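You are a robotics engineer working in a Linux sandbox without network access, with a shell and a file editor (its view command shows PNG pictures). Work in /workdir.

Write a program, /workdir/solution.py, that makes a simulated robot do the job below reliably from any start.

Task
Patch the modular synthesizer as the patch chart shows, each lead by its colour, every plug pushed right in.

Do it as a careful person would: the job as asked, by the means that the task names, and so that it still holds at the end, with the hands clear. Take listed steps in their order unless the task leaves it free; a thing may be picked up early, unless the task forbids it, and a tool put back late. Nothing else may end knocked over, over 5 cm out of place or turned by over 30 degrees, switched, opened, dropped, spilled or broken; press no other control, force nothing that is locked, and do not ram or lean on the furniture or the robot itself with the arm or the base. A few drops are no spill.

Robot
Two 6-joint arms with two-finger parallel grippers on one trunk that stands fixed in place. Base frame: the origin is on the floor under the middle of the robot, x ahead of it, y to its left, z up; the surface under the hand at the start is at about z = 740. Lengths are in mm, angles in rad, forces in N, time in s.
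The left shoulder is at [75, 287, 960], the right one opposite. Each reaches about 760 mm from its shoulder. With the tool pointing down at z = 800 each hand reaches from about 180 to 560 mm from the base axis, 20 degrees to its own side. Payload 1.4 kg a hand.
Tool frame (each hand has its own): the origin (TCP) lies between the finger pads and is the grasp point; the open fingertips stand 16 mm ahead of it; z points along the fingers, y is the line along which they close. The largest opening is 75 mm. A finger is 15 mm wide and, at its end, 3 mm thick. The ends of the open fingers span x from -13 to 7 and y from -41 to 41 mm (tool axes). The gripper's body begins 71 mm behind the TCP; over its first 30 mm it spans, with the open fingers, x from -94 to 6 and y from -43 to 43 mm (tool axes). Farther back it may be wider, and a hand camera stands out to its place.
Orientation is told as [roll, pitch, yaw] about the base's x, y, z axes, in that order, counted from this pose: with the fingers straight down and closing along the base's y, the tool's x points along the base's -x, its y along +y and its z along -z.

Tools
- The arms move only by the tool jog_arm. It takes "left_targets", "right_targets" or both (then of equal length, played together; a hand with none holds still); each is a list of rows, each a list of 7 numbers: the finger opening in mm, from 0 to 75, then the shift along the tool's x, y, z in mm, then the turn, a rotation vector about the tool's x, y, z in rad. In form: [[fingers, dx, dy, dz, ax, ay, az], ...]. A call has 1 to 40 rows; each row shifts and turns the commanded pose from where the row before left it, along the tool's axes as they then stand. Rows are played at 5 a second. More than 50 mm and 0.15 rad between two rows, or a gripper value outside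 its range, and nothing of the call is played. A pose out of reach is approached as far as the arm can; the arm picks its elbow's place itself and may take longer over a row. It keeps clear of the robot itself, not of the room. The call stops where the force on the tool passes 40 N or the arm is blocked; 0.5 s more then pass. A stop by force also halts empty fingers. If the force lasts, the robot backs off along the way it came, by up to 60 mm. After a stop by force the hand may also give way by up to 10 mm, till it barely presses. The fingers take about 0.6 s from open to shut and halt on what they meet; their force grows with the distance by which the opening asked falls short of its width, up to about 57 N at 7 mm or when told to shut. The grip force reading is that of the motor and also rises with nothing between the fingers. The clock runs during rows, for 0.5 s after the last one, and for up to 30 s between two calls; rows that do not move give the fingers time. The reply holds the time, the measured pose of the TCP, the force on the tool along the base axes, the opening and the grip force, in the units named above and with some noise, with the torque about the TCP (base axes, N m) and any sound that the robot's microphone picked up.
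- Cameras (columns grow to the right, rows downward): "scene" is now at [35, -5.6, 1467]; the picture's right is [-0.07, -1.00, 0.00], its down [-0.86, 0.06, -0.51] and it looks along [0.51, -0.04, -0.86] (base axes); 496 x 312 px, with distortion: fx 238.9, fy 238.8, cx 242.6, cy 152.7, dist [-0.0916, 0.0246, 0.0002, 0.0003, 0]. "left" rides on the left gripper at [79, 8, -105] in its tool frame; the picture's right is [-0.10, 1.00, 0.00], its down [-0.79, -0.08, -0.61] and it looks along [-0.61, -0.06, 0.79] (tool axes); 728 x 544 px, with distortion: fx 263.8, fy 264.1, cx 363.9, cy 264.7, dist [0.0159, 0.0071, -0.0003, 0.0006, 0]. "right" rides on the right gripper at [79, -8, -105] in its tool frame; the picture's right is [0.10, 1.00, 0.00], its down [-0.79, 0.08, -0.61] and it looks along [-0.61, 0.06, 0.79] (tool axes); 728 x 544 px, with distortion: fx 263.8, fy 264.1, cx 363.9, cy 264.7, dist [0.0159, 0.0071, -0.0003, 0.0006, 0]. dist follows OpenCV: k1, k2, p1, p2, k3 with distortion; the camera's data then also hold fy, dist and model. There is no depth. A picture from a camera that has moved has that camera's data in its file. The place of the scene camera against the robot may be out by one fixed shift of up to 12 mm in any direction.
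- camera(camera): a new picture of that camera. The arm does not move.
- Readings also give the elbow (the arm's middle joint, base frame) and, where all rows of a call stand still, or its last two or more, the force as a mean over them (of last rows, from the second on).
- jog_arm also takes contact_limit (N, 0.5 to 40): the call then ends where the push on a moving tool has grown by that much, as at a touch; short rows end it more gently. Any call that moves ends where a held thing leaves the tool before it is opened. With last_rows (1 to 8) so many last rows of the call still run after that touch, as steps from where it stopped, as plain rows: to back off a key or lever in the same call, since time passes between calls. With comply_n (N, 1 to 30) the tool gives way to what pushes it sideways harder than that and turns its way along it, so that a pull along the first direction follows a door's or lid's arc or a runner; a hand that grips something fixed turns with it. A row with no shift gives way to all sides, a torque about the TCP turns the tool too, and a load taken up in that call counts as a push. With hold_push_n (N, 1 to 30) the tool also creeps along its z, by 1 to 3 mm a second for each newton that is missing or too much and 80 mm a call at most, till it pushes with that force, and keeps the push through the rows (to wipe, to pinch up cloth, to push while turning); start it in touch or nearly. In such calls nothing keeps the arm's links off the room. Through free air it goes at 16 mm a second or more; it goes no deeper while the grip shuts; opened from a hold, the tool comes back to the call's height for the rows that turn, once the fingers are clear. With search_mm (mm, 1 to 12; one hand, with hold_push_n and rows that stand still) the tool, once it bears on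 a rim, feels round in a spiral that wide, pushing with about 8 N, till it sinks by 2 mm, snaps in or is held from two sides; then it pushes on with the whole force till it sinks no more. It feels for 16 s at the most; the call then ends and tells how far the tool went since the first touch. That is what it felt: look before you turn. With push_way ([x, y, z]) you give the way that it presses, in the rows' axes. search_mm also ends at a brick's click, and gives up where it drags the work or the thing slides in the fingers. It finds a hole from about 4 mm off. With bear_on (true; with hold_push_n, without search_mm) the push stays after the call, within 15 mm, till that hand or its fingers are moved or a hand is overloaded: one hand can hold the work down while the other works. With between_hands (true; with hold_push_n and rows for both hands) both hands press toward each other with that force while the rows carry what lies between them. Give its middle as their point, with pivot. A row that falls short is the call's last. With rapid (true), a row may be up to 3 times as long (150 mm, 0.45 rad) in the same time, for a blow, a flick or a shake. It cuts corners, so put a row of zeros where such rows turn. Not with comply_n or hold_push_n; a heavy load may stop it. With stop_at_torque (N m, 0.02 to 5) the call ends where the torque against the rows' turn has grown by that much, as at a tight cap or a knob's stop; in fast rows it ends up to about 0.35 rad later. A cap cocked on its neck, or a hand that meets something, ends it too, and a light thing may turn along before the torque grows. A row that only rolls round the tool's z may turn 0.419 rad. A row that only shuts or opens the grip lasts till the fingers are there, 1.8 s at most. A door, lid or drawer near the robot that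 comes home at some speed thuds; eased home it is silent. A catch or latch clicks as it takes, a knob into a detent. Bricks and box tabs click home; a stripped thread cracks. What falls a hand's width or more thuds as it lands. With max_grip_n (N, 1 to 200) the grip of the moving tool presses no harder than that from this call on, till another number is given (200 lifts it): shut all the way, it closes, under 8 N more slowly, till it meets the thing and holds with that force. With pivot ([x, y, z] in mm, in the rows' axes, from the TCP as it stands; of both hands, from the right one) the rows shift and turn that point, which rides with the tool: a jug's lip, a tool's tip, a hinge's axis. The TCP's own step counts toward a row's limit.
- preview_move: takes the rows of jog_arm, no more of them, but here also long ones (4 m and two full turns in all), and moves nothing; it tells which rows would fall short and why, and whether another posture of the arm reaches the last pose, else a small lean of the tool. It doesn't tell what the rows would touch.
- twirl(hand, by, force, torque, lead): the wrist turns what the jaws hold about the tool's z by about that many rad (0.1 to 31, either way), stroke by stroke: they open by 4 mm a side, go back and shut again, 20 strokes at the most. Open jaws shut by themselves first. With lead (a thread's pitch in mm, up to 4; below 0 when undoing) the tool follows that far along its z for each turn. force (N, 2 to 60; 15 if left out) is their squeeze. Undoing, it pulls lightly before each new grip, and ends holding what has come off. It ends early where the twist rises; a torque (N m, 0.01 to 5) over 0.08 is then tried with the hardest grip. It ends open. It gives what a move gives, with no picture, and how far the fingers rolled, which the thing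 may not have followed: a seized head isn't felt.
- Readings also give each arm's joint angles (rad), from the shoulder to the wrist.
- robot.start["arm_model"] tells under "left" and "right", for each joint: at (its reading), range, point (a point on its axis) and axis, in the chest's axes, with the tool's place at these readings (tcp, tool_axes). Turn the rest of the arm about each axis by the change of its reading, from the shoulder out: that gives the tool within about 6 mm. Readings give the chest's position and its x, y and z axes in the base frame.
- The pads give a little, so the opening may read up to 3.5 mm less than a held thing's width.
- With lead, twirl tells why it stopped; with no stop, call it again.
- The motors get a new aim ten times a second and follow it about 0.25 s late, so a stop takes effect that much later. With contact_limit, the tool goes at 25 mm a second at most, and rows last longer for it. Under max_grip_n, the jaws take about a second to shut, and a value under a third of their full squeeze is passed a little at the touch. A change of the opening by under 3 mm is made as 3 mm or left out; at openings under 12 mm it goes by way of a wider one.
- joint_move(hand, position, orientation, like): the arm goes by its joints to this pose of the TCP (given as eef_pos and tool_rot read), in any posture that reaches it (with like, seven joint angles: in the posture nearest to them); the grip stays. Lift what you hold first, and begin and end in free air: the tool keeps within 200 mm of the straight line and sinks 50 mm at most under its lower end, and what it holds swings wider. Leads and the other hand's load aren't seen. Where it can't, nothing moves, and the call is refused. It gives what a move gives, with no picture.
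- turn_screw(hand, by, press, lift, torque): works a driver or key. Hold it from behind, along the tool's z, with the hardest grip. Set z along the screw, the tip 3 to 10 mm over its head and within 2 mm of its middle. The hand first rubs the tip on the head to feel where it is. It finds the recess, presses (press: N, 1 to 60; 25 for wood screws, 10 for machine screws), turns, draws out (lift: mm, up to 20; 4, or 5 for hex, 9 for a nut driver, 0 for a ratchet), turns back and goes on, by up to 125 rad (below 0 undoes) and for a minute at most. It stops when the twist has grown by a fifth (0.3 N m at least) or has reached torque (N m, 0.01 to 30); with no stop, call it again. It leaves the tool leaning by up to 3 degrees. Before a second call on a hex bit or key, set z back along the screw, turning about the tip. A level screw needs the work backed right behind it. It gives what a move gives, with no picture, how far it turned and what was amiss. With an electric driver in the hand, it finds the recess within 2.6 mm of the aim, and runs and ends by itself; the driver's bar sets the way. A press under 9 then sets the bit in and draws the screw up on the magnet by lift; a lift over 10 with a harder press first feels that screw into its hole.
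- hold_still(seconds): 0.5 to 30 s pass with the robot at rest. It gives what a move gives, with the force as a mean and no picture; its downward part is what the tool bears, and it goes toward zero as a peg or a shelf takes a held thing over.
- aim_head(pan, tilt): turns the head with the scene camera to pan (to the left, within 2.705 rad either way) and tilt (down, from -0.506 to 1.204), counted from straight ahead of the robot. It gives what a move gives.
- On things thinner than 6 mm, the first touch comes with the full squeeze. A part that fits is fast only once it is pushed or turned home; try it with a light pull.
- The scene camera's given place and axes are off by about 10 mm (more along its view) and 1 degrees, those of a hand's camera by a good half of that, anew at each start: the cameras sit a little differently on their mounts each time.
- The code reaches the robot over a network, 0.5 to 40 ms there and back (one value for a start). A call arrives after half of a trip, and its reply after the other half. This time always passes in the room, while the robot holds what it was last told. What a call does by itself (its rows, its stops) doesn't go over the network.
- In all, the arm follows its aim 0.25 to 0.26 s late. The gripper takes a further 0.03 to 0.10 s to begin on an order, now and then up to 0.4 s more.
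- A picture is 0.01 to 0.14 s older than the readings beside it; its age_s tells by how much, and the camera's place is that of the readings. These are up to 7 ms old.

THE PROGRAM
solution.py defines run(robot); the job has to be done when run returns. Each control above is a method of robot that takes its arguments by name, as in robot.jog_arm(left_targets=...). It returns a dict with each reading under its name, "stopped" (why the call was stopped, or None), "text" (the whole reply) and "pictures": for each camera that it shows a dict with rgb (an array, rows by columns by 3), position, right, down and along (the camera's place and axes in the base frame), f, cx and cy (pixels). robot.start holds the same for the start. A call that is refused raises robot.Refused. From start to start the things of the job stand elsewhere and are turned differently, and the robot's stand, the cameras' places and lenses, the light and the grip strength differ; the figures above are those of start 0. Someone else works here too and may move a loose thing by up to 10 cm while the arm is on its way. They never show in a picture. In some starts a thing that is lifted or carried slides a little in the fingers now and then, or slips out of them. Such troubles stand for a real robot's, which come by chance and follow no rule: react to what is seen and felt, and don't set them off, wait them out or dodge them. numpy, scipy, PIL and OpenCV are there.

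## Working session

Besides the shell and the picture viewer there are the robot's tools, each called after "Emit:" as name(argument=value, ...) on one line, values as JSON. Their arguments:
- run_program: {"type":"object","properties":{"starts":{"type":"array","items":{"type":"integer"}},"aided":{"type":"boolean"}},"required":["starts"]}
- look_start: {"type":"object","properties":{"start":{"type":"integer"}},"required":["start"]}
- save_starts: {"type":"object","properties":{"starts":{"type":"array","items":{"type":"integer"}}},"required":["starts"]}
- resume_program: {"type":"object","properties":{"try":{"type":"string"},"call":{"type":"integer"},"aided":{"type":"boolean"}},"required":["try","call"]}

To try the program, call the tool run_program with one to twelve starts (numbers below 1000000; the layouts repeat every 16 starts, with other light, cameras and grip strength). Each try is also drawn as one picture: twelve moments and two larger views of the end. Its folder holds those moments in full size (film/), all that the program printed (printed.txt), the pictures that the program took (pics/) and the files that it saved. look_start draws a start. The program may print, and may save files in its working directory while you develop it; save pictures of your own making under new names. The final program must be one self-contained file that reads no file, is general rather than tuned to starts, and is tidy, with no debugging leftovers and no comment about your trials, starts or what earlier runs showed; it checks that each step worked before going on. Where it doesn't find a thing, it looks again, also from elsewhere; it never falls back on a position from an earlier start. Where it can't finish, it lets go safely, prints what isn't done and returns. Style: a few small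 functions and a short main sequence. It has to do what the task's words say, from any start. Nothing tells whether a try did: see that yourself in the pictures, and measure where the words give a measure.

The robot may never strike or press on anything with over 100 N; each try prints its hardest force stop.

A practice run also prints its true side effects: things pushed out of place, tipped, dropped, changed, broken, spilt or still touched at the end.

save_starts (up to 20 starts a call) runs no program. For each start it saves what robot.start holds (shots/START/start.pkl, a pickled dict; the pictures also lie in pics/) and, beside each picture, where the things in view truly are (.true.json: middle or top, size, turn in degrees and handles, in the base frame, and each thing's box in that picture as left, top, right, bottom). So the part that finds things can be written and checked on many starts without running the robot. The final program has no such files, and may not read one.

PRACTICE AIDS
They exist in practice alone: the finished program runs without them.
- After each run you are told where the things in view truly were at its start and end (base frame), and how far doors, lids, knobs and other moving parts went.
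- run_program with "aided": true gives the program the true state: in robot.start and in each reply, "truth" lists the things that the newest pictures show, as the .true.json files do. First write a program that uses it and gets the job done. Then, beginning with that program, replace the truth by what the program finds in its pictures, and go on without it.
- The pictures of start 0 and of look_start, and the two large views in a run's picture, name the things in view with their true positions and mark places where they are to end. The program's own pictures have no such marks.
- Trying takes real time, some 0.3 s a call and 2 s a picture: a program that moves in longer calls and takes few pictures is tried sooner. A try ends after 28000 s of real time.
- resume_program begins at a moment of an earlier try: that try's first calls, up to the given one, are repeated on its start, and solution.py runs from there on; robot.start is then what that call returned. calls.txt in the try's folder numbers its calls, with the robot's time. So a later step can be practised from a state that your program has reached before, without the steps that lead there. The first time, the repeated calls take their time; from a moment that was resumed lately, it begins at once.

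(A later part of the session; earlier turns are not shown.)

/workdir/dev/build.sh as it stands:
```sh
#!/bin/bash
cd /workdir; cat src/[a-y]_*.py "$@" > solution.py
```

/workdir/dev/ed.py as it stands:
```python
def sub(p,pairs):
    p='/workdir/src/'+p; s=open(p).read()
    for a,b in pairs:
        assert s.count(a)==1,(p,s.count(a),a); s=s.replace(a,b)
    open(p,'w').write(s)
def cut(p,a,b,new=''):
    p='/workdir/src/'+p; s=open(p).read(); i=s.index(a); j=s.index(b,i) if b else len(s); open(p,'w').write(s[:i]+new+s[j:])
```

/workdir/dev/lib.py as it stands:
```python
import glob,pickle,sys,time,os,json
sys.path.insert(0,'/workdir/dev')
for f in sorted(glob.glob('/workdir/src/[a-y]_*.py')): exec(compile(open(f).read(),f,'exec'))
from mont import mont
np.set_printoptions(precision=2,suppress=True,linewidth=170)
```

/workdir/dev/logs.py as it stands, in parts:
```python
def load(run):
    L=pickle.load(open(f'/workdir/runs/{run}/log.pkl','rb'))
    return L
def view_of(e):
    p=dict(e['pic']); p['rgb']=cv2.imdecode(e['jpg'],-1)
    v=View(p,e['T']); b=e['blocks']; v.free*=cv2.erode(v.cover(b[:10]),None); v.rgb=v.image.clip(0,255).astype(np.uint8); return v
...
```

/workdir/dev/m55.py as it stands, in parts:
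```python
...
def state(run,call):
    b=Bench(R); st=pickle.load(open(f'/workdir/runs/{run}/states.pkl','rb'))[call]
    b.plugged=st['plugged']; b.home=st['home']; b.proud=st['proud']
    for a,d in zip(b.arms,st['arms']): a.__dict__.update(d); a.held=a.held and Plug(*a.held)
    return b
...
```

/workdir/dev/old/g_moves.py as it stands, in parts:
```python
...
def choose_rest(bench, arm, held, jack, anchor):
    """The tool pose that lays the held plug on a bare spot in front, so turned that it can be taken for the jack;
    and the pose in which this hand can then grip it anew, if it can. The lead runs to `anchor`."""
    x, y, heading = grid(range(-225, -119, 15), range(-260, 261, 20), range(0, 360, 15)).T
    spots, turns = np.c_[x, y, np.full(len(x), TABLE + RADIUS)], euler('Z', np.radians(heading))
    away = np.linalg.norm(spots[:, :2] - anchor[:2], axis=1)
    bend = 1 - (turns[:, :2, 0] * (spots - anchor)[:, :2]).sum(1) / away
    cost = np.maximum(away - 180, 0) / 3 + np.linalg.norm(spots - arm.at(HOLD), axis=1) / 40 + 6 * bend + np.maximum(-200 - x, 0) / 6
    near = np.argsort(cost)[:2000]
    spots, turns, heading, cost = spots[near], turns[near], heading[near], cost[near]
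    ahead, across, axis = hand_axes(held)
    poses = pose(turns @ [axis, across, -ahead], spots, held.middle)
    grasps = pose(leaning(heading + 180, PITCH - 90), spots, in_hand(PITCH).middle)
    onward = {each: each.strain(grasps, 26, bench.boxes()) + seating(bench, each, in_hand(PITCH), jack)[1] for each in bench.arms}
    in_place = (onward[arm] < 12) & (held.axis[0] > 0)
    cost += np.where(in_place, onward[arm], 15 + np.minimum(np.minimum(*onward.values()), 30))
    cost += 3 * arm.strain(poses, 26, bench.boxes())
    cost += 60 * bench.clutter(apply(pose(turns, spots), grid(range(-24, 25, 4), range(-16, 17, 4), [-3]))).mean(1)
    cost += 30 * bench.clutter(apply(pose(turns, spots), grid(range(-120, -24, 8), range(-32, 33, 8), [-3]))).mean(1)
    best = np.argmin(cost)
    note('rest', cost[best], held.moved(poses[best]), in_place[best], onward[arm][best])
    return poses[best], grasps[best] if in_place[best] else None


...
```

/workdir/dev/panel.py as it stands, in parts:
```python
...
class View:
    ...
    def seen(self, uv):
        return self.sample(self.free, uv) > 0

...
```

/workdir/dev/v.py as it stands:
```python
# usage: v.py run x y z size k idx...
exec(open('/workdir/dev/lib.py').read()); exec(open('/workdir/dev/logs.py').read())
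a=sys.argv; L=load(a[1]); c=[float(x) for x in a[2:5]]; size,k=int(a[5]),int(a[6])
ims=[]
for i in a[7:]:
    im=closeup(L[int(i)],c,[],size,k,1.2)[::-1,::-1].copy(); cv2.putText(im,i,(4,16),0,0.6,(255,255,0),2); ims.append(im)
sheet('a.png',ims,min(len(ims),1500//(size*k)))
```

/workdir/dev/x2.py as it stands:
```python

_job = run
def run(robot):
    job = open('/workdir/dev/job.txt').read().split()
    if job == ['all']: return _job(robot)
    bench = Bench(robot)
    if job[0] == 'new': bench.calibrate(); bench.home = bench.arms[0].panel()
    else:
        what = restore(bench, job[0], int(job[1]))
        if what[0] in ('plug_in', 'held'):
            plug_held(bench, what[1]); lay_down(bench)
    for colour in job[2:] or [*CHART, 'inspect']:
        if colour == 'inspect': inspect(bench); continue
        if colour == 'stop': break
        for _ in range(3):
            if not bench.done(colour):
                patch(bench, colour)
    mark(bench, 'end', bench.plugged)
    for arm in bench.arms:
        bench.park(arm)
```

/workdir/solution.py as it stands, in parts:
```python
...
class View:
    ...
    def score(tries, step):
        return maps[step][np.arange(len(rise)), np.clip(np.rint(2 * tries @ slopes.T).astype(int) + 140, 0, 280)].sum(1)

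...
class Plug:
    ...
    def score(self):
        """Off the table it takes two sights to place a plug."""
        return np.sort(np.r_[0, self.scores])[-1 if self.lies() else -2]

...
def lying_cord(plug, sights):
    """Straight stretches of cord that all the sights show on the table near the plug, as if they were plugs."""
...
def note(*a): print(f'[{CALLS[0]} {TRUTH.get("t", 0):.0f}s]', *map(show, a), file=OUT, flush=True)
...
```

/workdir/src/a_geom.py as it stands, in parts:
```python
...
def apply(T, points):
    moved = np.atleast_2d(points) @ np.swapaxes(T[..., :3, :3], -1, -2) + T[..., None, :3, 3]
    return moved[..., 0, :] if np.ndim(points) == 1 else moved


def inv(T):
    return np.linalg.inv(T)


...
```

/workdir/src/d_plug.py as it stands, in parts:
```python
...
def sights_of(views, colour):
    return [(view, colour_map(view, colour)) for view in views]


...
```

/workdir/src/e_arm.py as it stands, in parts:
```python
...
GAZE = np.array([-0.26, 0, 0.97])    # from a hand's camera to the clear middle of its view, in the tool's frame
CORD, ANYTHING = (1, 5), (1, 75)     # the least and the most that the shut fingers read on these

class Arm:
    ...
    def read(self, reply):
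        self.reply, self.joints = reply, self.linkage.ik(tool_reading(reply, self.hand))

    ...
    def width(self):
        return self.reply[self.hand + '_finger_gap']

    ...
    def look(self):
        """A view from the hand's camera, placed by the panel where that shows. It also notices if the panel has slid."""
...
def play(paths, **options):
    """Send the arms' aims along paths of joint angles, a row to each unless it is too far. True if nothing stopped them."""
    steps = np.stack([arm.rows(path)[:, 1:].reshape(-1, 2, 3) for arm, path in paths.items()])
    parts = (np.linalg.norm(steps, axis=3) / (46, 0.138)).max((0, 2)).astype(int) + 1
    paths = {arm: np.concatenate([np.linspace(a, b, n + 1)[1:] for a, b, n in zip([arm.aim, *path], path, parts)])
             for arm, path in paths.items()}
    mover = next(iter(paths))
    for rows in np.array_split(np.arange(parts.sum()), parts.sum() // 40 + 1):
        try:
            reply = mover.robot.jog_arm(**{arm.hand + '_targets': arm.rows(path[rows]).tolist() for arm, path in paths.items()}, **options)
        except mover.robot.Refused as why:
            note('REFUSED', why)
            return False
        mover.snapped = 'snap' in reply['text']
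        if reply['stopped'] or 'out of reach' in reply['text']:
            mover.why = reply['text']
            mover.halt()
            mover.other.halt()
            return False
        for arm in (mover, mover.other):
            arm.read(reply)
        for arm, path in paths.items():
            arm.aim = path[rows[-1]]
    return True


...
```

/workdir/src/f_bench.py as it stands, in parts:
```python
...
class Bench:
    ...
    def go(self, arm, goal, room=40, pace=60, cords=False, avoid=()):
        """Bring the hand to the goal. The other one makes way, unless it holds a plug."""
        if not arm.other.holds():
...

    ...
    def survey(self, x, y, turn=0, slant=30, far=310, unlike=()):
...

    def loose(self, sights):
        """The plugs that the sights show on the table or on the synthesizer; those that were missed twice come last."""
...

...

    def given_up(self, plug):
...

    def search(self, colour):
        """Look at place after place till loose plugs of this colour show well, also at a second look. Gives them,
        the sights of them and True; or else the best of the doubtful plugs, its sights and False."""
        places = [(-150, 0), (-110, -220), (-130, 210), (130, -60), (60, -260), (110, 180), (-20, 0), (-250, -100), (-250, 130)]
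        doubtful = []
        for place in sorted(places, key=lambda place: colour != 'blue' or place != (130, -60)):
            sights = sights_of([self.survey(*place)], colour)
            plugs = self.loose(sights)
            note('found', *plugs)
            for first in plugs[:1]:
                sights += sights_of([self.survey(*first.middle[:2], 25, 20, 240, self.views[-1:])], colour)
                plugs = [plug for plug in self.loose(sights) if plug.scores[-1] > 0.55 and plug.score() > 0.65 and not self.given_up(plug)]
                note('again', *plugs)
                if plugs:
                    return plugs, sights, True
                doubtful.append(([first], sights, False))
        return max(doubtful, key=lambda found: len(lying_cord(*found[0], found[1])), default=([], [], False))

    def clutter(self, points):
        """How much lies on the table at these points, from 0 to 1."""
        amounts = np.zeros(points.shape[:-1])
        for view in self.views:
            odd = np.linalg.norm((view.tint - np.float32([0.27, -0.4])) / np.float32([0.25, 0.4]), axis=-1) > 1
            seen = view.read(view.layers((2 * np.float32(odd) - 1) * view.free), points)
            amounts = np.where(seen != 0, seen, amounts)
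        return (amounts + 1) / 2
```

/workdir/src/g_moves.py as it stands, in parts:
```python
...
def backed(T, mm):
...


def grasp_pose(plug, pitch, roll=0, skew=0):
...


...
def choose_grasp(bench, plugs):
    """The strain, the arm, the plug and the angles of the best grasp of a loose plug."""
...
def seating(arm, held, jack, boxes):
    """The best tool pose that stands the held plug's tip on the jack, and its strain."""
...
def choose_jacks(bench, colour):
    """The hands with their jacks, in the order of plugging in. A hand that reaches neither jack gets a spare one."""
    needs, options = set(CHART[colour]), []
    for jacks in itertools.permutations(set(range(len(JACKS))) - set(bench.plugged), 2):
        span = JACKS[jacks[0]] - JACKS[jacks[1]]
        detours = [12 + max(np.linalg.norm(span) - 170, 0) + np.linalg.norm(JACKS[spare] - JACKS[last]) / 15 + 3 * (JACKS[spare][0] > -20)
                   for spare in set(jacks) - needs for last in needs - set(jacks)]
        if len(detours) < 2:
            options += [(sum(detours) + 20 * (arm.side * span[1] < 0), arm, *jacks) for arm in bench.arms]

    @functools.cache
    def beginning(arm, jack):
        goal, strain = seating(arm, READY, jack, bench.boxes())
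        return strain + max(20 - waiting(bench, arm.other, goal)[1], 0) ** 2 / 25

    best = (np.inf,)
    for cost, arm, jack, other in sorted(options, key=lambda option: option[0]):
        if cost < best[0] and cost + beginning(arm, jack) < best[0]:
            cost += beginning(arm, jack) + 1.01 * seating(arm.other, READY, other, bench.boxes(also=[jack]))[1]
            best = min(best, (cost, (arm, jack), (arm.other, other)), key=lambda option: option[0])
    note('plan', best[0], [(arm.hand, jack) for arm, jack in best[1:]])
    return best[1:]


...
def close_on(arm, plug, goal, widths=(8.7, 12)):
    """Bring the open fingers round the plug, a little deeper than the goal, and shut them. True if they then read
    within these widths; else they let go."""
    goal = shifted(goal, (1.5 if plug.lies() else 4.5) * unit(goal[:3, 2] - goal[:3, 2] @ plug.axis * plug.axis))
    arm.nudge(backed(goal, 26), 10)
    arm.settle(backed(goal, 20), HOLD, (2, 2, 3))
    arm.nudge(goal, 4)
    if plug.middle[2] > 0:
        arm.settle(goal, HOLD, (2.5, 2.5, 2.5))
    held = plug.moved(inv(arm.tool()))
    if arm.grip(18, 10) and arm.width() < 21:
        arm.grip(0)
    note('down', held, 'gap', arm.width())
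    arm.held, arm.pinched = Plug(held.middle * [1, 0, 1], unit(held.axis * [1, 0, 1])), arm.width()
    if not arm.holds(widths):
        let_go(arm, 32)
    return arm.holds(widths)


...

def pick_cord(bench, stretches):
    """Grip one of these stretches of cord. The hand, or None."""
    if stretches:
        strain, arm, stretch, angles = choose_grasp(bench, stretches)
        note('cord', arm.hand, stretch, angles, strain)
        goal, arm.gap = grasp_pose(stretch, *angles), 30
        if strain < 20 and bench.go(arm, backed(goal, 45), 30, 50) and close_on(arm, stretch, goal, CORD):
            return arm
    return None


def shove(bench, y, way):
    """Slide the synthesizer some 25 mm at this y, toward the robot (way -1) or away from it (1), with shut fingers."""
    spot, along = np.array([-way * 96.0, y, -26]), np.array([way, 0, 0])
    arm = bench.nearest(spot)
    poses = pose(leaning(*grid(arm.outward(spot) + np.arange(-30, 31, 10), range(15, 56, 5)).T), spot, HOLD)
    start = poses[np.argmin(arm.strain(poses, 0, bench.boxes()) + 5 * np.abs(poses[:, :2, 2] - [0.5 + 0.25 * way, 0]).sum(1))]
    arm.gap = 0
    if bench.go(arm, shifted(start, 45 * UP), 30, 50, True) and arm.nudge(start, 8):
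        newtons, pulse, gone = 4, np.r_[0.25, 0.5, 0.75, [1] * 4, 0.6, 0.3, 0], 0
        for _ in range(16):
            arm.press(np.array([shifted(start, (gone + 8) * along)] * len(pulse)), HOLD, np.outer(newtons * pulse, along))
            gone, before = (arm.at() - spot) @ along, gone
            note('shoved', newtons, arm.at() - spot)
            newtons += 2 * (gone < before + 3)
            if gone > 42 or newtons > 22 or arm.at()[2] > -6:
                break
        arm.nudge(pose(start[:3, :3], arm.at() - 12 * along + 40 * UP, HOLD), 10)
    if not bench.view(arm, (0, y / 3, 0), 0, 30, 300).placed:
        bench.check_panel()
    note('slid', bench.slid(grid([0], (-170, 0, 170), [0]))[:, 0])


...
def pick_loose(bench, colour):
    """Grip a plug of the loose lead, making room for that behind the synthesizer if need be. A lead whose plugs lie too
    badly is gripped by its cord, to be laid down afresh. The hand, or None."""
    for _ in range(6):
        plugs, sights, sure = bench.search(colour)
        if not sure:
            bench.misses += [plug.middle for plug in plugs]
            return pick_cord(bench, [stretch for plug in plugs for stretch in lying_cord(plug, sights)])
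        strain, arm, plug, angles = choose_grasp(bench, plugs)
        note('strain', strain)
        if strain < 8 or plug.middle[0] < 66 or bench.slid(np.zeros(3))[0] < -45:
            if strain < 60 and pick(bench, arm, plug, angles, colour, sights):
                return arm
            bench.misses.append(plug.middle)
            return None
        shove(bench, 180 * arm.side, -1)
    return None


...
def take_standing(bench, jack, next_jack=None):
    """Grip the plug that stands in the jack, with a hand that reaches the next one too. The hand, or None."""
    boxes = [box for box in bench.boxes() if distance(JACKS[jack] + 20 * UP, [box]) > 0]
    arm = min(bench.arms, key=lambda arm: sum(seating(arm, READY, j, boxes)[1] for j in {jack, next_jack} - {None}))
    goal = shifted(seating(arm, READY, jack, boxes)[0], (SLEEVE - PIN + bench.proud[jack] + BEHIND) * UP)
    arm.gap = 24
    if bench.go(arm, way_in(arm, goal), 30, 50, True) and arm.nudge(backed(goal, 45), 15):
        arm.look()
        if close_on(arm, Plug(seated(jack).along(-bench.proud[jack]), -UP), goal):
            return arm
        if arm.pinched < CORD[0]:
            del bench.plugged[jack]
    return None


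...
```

```bash
cd /workdir; python3 - <<'EOF'
exec(open('/workdir/dev/ed.py').read())
sub('g_moves.py',[("return strain + max(20 - waiting","return 1.01 * strain + max(20 - waiting"),("+ 1.01 * seating(","+ seating(")])
EOF
awk -F'[][ ]' '$2>=189 && $2<=240' runs/048_start19/notes.txt | cut -c1-230;  awk -F'[][ ]' '$2>=518 && $2<=565' runs/048_start19/notes.txt | cut -c1-230
```

```text
[189 586s] ===== patch blue
[191 592s]   look#39 l (171, 173, 6) [ 0.3 -0.2  0.6 -1.   0.1 -0.6] 6 
[194 604s]   look#40 r (160, 166, 7) [ 0.1 -0.1 -0.4 -1.1  0.3  0.2] 2 
[194 604s] found
[196 607s]   look#41 r (168, 169, 7) [-0.2 -0.1 -0.3  0.3  0.9 -0.7] 2 
[196 607s] found P([  9.9 -259.8 -44.5] [ 39 -92  0] [46])
[198 611s]   look#42 r (154, 164, 8) [ 0.1 -0.2 -0.1 -0.1  2.6  1. ] 6 
[198 611s] again
[200 617s]   look#43 r (141, 149, 3) [ 0.3 -0.1 -0.2  0.4 -0.9  0.2] 3 
[200 617s] found P([  8.4 -262.2 -44.5] [ 28 -96  0] [56]) P([ -4.9 -265.9 -44.5] [ 43 -90  0] [55])
[202 622s]   look#44 r (100, 103, 5) [ 0.  -0.1 -0.  -0.1  1.5  0.9] 3 
[202 622s] again P([ -5.2 -265.7 -44.5] [ 41 -91  0] [56 68]) P([  8.1 -261.2 -44.4] [ 27 -96  0] [55 66])
[202 622s] strain 0.0
[202 622s] grasp right P([ -5.2 -265.7 -44.5] [ 41 -91  0] [56 68]) [110.   0. -12.]
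[204 628s]   look#45 r (43, 70, 0) UNPLACED
[204 628s] close P([ -6.4 -266.  -42.7] [ 40 -91  0] [16 19 48])
[204 628s]       true [ 0.8  1.  -2.2] tilt 90 est 90
[210 645s] down P([-0.1 2.5 10.2] [ 92 -21 -33] [16 19 48]) gap 20.0
[212 651s] ===== patch blue
[214 655s]   look#46 r (173, 174, 9) [-0.3  0.1 -0.1 -0.1 -0.6 -1.4] 4 
[216 658s]   look#47 r (161, 167, 7) [ 0.  -0.   0.3 -1.   1.  -0.5] 3 
[216 658s] found
[218 660s]   look#48 r (168, 170, 7) [-0.2 -0.1 -0.2  0.1 -0.5 -0.4] 2 
[218 660s] found
[220 664s]   look#49 r (136, 141, 4) [ 0.3 -0.1  0.1  0.3  0.4  0. ] 2 
[220 664s] found P([ -11.9 -268.9 -44.5] [ 33 -94  0] [55])
[222 668s]   look#50 r (86, 88, 4) [ 0.1 -0.1 -0.   0.1  1.   0.2] 1 
[222 668s] again
[225 679s]   look#51 l (133, 134, 1) [-0.3 -0.1  0.2 -0.1  0.1  1.1] 3 
[225 679s] found
[228 689s]   look#52 r (132, 146, 8) [ 0.2 -0.3 -0.2 -1.  -1.6  0.9] 7 
[228 689s] found P([ -12. -268.9 -44.5] [ 31 -95  0] [65]) P([  0.7 -263.5 -44.5] [ 19 -98  0] [65])
[230 693s]   look#53 r (117, 125, 1) [0.1 0.  0.1 0.4 0.7 0.5] 1 
[230 693s] again
[233 704s]   look#54 l (133, 159, 9) [-0.3 -0.  -0.  -0.9 -0.   1. ] 3 
[233 704s] found
[235 708s]   look#55 l (173, 177, 10) [ 0.2 -0.1  0.2 -0.3 -0.  -0.6] 1 
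[235 708s] found
[237 712s]   look#56 l (127, 129, 4) [ 0.7 -0.   0.2 -0.1  0.  -1.1] 8 
[237 712s] found
[239 717s]   look#57 l (136, 141, 0) [ 0.1 -0.1 -0.2  0.8  0.2  0.6] 1 
[239 717s] found
[239 717s] ===== patch blue
[518 1545s]   look#137 r (162, 190, 1) [-0.1 -0.1 -0.  -0.6  1.2  0.9] 2 
[518 1545s] standing? 14 [-0.2  0.1  0.4] [0.9 0.7]
[518 1545s] standing? 12 [-0.1  0.1  0.5] [0.9 0.8]
[518 1545s] standing? 10 [ 0.3 -0.1  0.4] [0.6 0.6]
[518 1545s] ===== patch blue
[520 1550s]   look#138 r (156, 176, 5) [-0.1 -0.  -0.3 -0.3 -0.2 -0.4] 2 
[522 1553s]   look#139 r (131, 163, 6) [-0.1  0.1  0.1 -1.   1.2  0.4] 2 
[522 1553s] found
[524 1556s]   look#140 r (147, 169, 3) [-0.2  0.  -0.2  0.5 -0.4 -0.7] 2 
[524 1556s] found
[526 1560s]   look#141 r (130, 139, 1) [ 0.2 -0.1  0.   0.4  0.6  0.1] 1 
[526 1560s] found P([ -12.1 -269.2 -44.5] [ 34 -94  0] [55]) P([  0.9 -262.8 -44.5] [ 20 -98  0] [54])
[528 1564s]   look#142 r (116, 128, 1) [ 0.1 -0.1 -0.   0.1  0.7  0.6] 1 
[528 1564s] again
[531 1574s]   look#143 l (135, 144, 1) [-0.3 -0.1  0.4 -0.1  0.8  0.7] 5 
[531 1574s] found
[534 1583s]   look#144 r (139, 159, 3) [ 0.2 -0.3 -0.3 -1.2 -1.4  0.6] 5 
[534 1583s] found P([  0.6 -264.  -44.5] [ 18 -98  0] [64]) P([ -12. -269.2 -44.5] [ 29 -96  0] [64])
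[536 1587s]   look#145 r (90, 118, 1) [-0.1 -0.1  0.3  1.3  0.6  1.1] 3 
[536 1587s] again P([ -2.7 -264.  -39.1] [ 17 -99  0] [67 60]) P([ -14.3 -268.6 -41.1] [ 29 -96 -1] [66 61])
[536 1587s] strain 0.0
[536 1587s] grasp right P([ -2.7 -264.  -39.1] [ 17 -99  0] [67 60]) [105.   0.   0.]
[538 1595s]   look#146 r (6, 68, 0) UNPLACED
[538 1595s] close P([ -1.1 -260.4 -42.5] [ 16 -99  0] [ 9 17 51])
[538 1595s]       true [ 0.2 -2.8 -2.5] tilt 90 est 90
[544 1607s] down P([-1.4 0.2 18. ] [ 97 -1 -25] [ 9 17 51]) gap 0.0
[546 1612s] ===== patch blue
[548 1617s]   look#147 r (153, 173, 5) [-0.2  0.  -0.3 -0.4 -0.2 -0.9] 3 
[550 1620s]   look#148 r (139, 164, 6) [-0.1  0.1  0.2 -0.7  1.4  0.2] 2 
[550 1620s] found
[552 1623s]   look#149 r (146, 169, 3) [-0.3  0.  -0.2  0.2 -0.6 -0.6] 3 
[552 1623s] found P([  5.7 -260.3 -44.5] [ 37 -93 -1] [47])
[554 1628s]   look#150 r (147, 157, 3) [ 0.1 -0.1 -0.  -0.3  0.8  0.5] 1 
[554 1628s] again P([  4.1 -261.7 -45. ] [ 23 -97  0] [44 68])
[554 1628s] strain 0.2
[554 1628s] grasp right P([  4.1 -261.7 -45. ] [ 23 -97  0] [44 68]) [110.   0.   0.]
[556 1634s]   look#151 r (37, 70, 0) UNPLACED
[556 1634s] close P([  1.6 -259.8 -43. ] [ 18 -98  0] [13 10 64])
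[556 1634s]       true [ 0.5 -2.6 -1. ] tilt 90 est 90
[562 1648s] down P([-0.1 1.9 9.3] [ 94  0 -34] [13 10 64]) gap 9.6
[565 1662s] ===== held blue
```

```bash
cd /workdir; python3 dev/v.py 048_start19 -5 -265 -44 100 4 43 44 45 49 50 52 53 151
```

```text
(no output)
```

View /workdir/v/a.png

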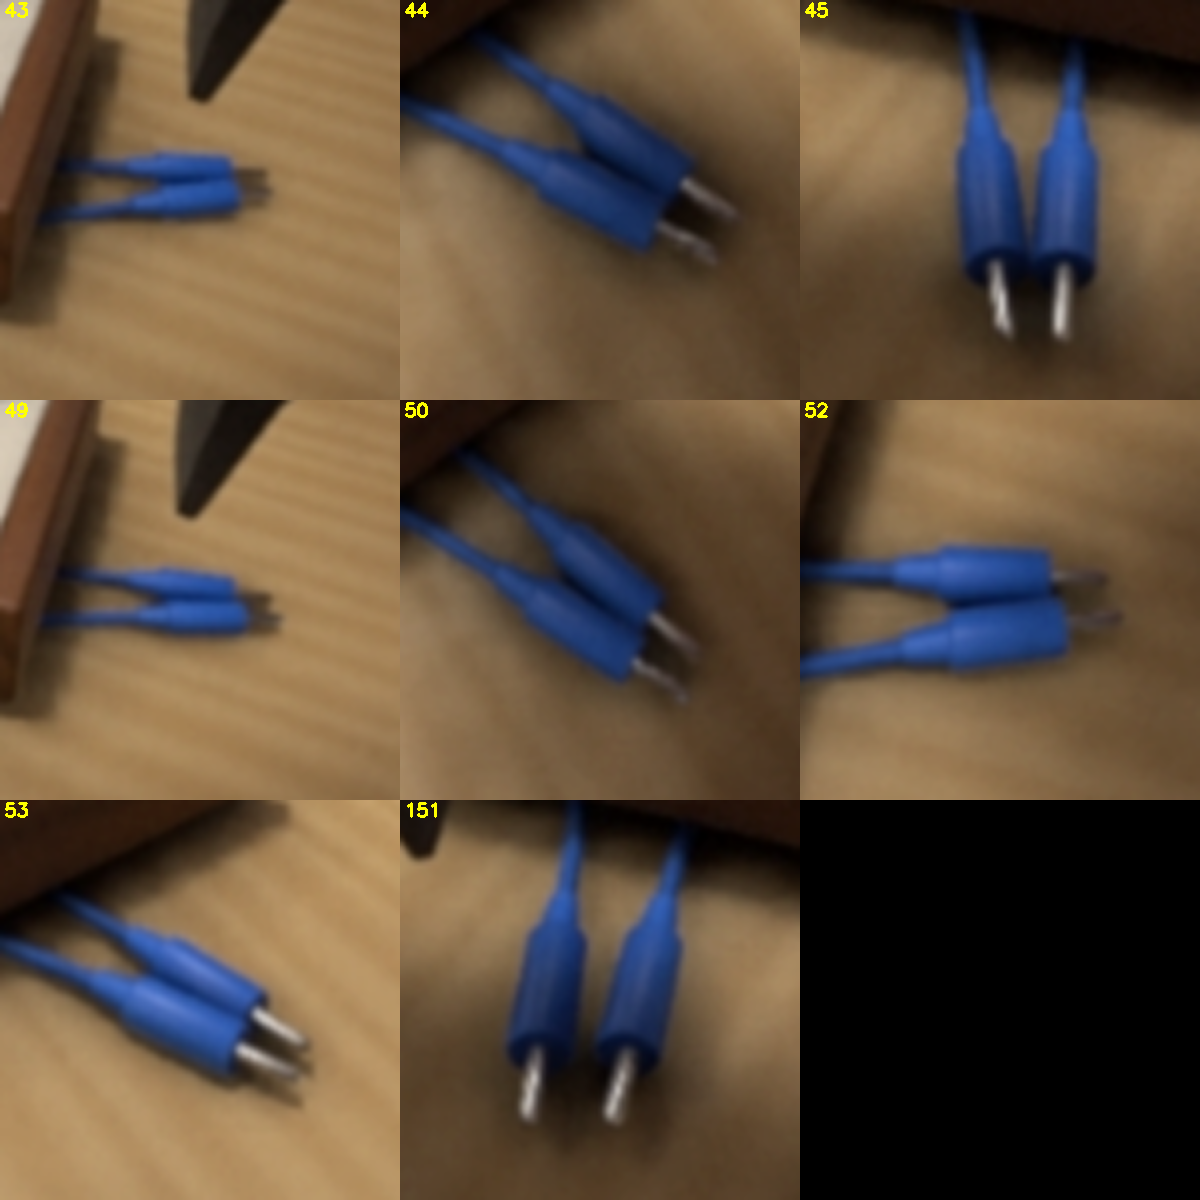

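```bash
cd /workdir; cat dev/logs.py; cat > dev/m59.py <<'EOF'
exec(open('/workdir/dev/m55.py').read().split("if __name__")[0])
import re
def one(d):
    run=d.split('/')[-1]; N=open(d+'/notes.txt').read().split('\n'); res=[]; L=None; S=pickle.load(open(d+'/states.pkl','rb')); seen=set()
    for i,l in enumerate(N):
        if '===== patch' in l: colour=l.split()[-1]; call=int(l[1:].split()[0])
        if l.endswith('] again') and call<1000:
            L=L or load(run); k=[int(re.search(r'look#(\d+)',x).group(1)) for x in N[max(0,i-14):i] if 'look#' in x][-2:]
            f=[x for x in N[:i] if '] found P' in x][-1]; m=np.array([float(x) for x in f.split('P([')[1].split(']')[0].split()])
            key=(colour,tuple((m/15).round()))
            if key in seen: continue
            seen.add(key)
            b=state(run,call); sights=sights_of([view_of(L[j]) for j in k],colour); P=b.loose(sights)
            T=[apply(inv(L[j]['panel']),np.array(t['centre'],float)) for j in k for t in L[j]['truth'] or [] if t['name']==colour+' plug']
            dist=lambda p: round(min([np.linalg.norm(p-t) for t in T],default=999))
            res.append(f"{run} {call} {colour} first {m} off {dist(m)} | "+' '.join(f"{(p.scores*100).round()} off {dist(p.middle)} near {np.linalg.norm(p.middle-m):.0f};" for p in P))
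    return res
from multiprocessing import Pool
with Pool(2) as p:
    for r in p.map(one,sorted(glob.glob('/workdir/runs/04[468]_start*'))): print(*r,sep='\n',end='\n' if r else '')
EOF
OMP_NUM_THREADS=1 python3 dev/m59.py
```

```text
def load(run):
    L=pickle.load(open(f'/workdir/runs/{run}/log.pkl','rb'))
    return L
def view_of(e):
    p=dict(e['pic']); p['rgb']=cv2.imdecode(e['jpg'],-1)
    v=View(p,e['T']); b=e['blocks']; v.free*=cv2.erode(v.cover(b[:10]),None); v.rgb=v.image.clip(0,255).astype(np.uint8); return v
def save(name,rgb): cv2.imwrite('/workdir/v/'+name,np.ascontiguousarray(rgb[...,::-1]))
def closeup(e,centre,plugs=(),size=120,k=4,gain=1.3):
    v=view_of(e); c=v.project(np.array(centre,float)); x0,y0=(c-size/2).round().astype(int)
    pad=cv2.copyMakeBorder(v.rgb,300,300,300,300,0); x0,y0=np.clip([x0,y0],-300,[728+300-size,544+300-size])
    im=cv2.resize(cv2.convertScaleAbs(pad[y0+300:y0+300+size,x0+300:x0+300+size],alpha=gain),None,fx=k,fy=k,interpolation=cv2.INTER_CUBIC)
    px=lambda p:((v.project(p)-[x0,y0]+0.5)*k).astype(np.int32)
    for p,col in zip(plugs,[(0,255,0),(0,255,255),(255,255,255)]*3):
        F=plug_frame(p.axis); a=np.linspace(0,6.28,20); ring=np.c_[np.cos(a),np.sin(a),0*a]@F.T
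        for r,s0,s1 in((5.5,-13,13),(1.75,13,27)):
            cv2.polylines(im,[cv2.convexHull(px(np.vstack([p.along(s0)+r*ring,p.along(s1)+r*ring])))],True,col,1)
    for j in JACKS: cv2.drawMarker(im,tuple(int(x) for x in px(j)),(255,255,0),0,5)
    return im
def sheet(name,ims,cols):
    ims=list(ims)+[np.zeros_like(ims[0])]*(-len(ims)%cols)
    save(name,np.vstack([np.hstack(ims[i:i+cols]) for i in range(0,len(ims),cols)]))
def mapup(e,centre,colour,size=120,k=4):
    v=view_of(e); c=v.project(np.array(centre,float)); x0,y0=(c-size/2).round().astype(int)
    f=v.free.copy(); v.free[:]=1; m=((colour_map(v,colour)[...,0]+1)*127).astype(np.uint8)
    im=np.dstack([m,m,np.maximum(m,((1-f)*120).astype(np.uint8))]); pad=cv2.copyMakeBorder(im,300,300,300,300,0)
    return cv2.resize(pad[y0+300:y0+300+size,x0+300:x0+300+size],None,fx=k,fy=k,interpolation=cv2.INTER_NEAREST)multiprocessing.pool.RemoteTraceback: 
"""
Traceback (most recent call last):
ValueError: not enough values to unpack (expected 2, got 0)

During handling of the above exception, another exception occurred:

Traceback (most recent call last):
  File "/workdir/dev/m59.py", line 13, in one
    b=state(run,call); sights=sights_of([view_of(L[j]) for j in k],colour); P=b.loose(sights)
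                                                                              ~~~~~~~^^^^^^^^
  File "/workdir/src/f_bench.py", line 145, in loose
    return sorted(find_plugs(sights, (-340, -440, TABLE + RADIUS), (240, 340, 40), allowed, 0.45), key=self.given_up)
                  ~~~~~~~~~~^^^^^^^^^^^^^^^^^^^^^^^^^^^^^^^^^^^^^^^^^^^^^^^^^^^^^^^^^^^^^^^^^^^^^
  File "/workdir/src/d_plug.py", line 132, in find_plugs
    left = (distance(space, FIXTURES[:2]) > 2) & allowed(space)
                                                 ~~~~~~~^^^^^^^
  File "/workdir/src/f_bench.py", line 143, in allowed
    return self.slid(points)[..., 0] < np.where(points[..., 2] < TABLE + 15, 195, 80)
           ~~~~~~~~~^^^^^^^^
  File "/workdir/src/f_bench.py", line 122, in slid
    return apply(inv(self.home) @ self.arms[0].panel(), points)
                 ~~~^^^^^^^^^^^
  File "/workdir/src/a_geom.py", line 66, in inv
    return np.linalg.inv(T)
           ~~~~~~~~~~~~~^^^
numpy.linalg.LinAlgError: 0-dimensional array given. Array must be at least two-dimensional
"""

The above exception was the direct cause of the following exception:

Traceback (most recent call last):
  File "/workdir/dev/m59.py", line 20, in <module>
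    for r in p.map(one,sorted(glob.glob('/workdir/runs/04[468]_start*'))): print(*r,sep='\n',end='\n' if r else '')
             ~~~~~^^^^^^^^^^^^^^^^^^^^^^^^^^^^^^^^^^^^^^^^^^^^^^^^^^^^^^^
numpy.linalg.LinAlgError: 0-dimensional array given. Array must be at least two-dimensional
```

```bash
cd /workdir; sed -i 's/b=state(run,call); sights/b=state(run,call); b.home=b.home if np.ndim(b.home) else b.arms[0].panel(); sights/' dev/m59.py; OMP_NUM_THREADS=1 python3 dev/m59.py 2>&1 | tail -40
```

```text
044_start11 0 red first [-42.8 305.3 -44.5] off 572 | [ 0. 60.] off 11 near 596; [52. 28.] off 569 near 4;
044_start11 0 red first [ -84.9 -291.6  -44.5] off 13 | 
044_start11 158 yellow first [-174.  -441.1  -44.5] off 692 | [50.  0.] off 692 near 0;
044_start25 0 red first [-68.4 304.8 -44.5] off 508 | [26. 53.] off 112 near 407; [53. 31.] off 509 near 1;
046_start37 29 red first [-24.2 331.9 -44.5] off 590 | 
046_start37 29 red first [ -84.6 -258.5  -44.5] off 8 | 
046_start38 591 green first [ -86.1 -121.7  -44.5] off 8 | [26. 56.] off 108 near 180; [55. 78.] off 17 near 13;
046_start39 29 red first [-36.8 291.4 -44.5] off 597 | [52. 27.] off 593 near 5; [ 0. 51.] off 599 near 35; [ 0. 48.] off 607 near 35;
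046_start40 385 green first [-204.6  158.2  -44.5] off 8 | [71. 49.] off 7 near 1; [46. 52.] off 7 near 13;
046_start40 415 green first [-194.9  158.6  -44.5] off 7 | [55. 69.] off 9 near 13; [53. 51.] off 7 near 10;
046_start40 810 green first [-204.6  157.4  -44.5] off 8 | [69. 48.] off 7 near 2; [47. 50.] off 7 near 13;
046_start41 29 red first [-67.3 304.8 -44.5] off 507 | [52. 33.] off 508 near 1;
046_start43 144 yellow first [-174.1 -449.6  -44.4] off 699 | [47.  0.] off 699 near 0;
046_start47 147 yellow first [-250.9 -436.7  -44.5] off 711 | [57.  0.] off 711 near 0;
048_start19 189 blue first [   9.9 -259.8  -44.5] off 10 | [40. 65.] off 9 near 2;
048_start19 212 blue first [ -11.9 -268.9  -44.5] off 7 | [57. 63.] off 9 near 1; [52. 62.] off 9 near 14;
048_start19 239 blue first [   0.7 -263.3  -44.5] off 8 | [66. 59.] off 9 near 14; [65. 61.] off 11 near 4;
048_start22 374 pink first [-147.9 -255.   -44.5] off 8 | [68. 53.] off 8 near 3; [67. 54.] off 9 near 13;
048_start22 426 pink first [-135.1 -259.5  -44.5] off 7 | [73. 62.] off 7 near 1; [68. 62.] off 8 near 14;
048_start31 29 red first [  0.1 293.1 -44.5] off 566 | [47. 25.] off 562 near 5;
048_start57 29 red first [-32.4 316.4 -44.5] off 526 | [46. 27.] off 523 near 4;
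048_start59 29 red first [-36.  306.7 -44.5] off 571 | [ 0. 49.] off 569 near 31;
048_start78 29 red first [-145.5 -229.   -44.5] off 2 | [77. 42.] off 2 near 0; [71. 42.] off 2 near 43;
048_start78 488 pink first [-222.8  -35.8  -44.5] off 1 | [41. 59.] off 4 near 40;
```

```bash
cd /workdir; python3 - <<'EOF'
exec(open('/workdir/dev/ed.py').read())
cut('f_bench.py','    def search(self, colour):','    def clutter','''    def search(self, colour):
        """Look at place after place till loose plugs of this colour show well, also at a second look. Gives them,
        the sights of them and True; or else the doubtful plug with the most cord in view, its sights and False."""
        places = [(-150, 0), (-110, -220), (-130, 210), (130, -60), (60, -260), (110, 180), (-20, 0), (-250, -100), (-250, 130)]
        doubtful = []
        for place in sorted(places, key=lambda place: colour != 'blue' or place != (130, -60)):
            sights = sights_of([self.survey(*place)], colour)
            plugs = self.loose(sights)
            note('found', *plugs)
            if plugs:
                sights += sights_of([self.survey(*plugs[0].middle[:2], 25, 20, 240, self.views[-1:])], colour)
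                plugs = self.loose(sights)
                good = [plug for plug in plugs if plug.scores[-1] > 0.55 and plug.score() > 0.65 and not self.given_up(plug)]
                note('again', *good)
                if good:
                    return good, sights, True
                doubtful += [([plug], sights, False) for plug in plugs if plug.scores.min() > 0.39]
        return max(doubtful, key=lambda found: len(lying_cord(*found[0], found[1])), default=([], [], False))

''')
cut('g_moves.py','def pick_cord','def shove','''def pick_roughly(bench, parts):
    """Grip one of these parts of a lead, with whatever else of it lies beside. The hand, or None."""
    if parts:
        strain, arm, part, angles = choose_grasp(bench, parts)
        note('cord', arm.hand, part, angles, strain)
        goal, arm.gap = grasp_pose(part, *angles), 30
        if strain < 20 and bench.go(arm, backed(goal, 45), 30, 50) and close_on(arm, part, goal, ANYTHING):
            return arm
    return None


''')
sub('g_moves.py',[("return pick_cord(bench, [stretch for plug in plugs for stretch in lying_cord(plug, sights)])","return pick_roughly(bench, [stretch for plug in plugs for stretch in lying_cord(plug, sights)] or plugs)"),
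("badly is gripped by its cord, to be laid down afresh.","badly is gripped by its cord, or by both plugs, to be laid down afresh."),
("arm.width() < 21","arm.width() < 23"),("arm.pinched < CORD[0]","arm.pinched < ANYTHING[0]")])
sub('e_arm.py',[("CORD, ANYTHING = (1, 5), (1, 75)     # the least and the most that the shut fingers read on these","ANYTHING = (1, 75)                   # the least and the most that shut fingers read when they aren't empty")])
EOF
cat > dev/final.py <<'EOF'
# builds the final solution.py from src, without the development lines
import glob,re,ast,sys
s=''.join(open(f).read() for f in sorted(glob.glob('/workdir/src/[a-y]_*.py')))
drop=re.compile(r'\s*(note\(|mark\(|dev_\w+\(|view\.fit =|if fit: view\.off|mover\.why)')
s=''.join(l for l in s.splitlines(True) if not drop.match(l))
s=s.replace('except mover.robot.Refused as why:','except mover.robot.Refused:')
ast.parse(s); assert not re.search(r'\b(note|mark|dev_\w+|truth|open)\(',s)
open(sys.argv[1] if sys.argv[1:] else '/workdir/solution.py','w').write(s); print(len(s.splitlines()),'lines; longest',max(map(len,s.splitlines())))
EOF
python3 dev/final.py /tmp/f.py; python3 -m pyflakes /tmp/f.py 2>&1 | head; awk 'length>130' /tmp/f.py | wc -l; grep -n "CORD" src/*.py
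```

```text
1463 lines; longest 144
python3.13: No module named pyflakes
10
```

```bash
cd /workdir; echo all > dev/job.txt; dev/build.sh dev/x2.py dev/dbg.py; cp solution.py dev/sol_051.py; python3 -c "import ast;ast.parse(open('solution.py').read())"
```

```text
(no output)
```

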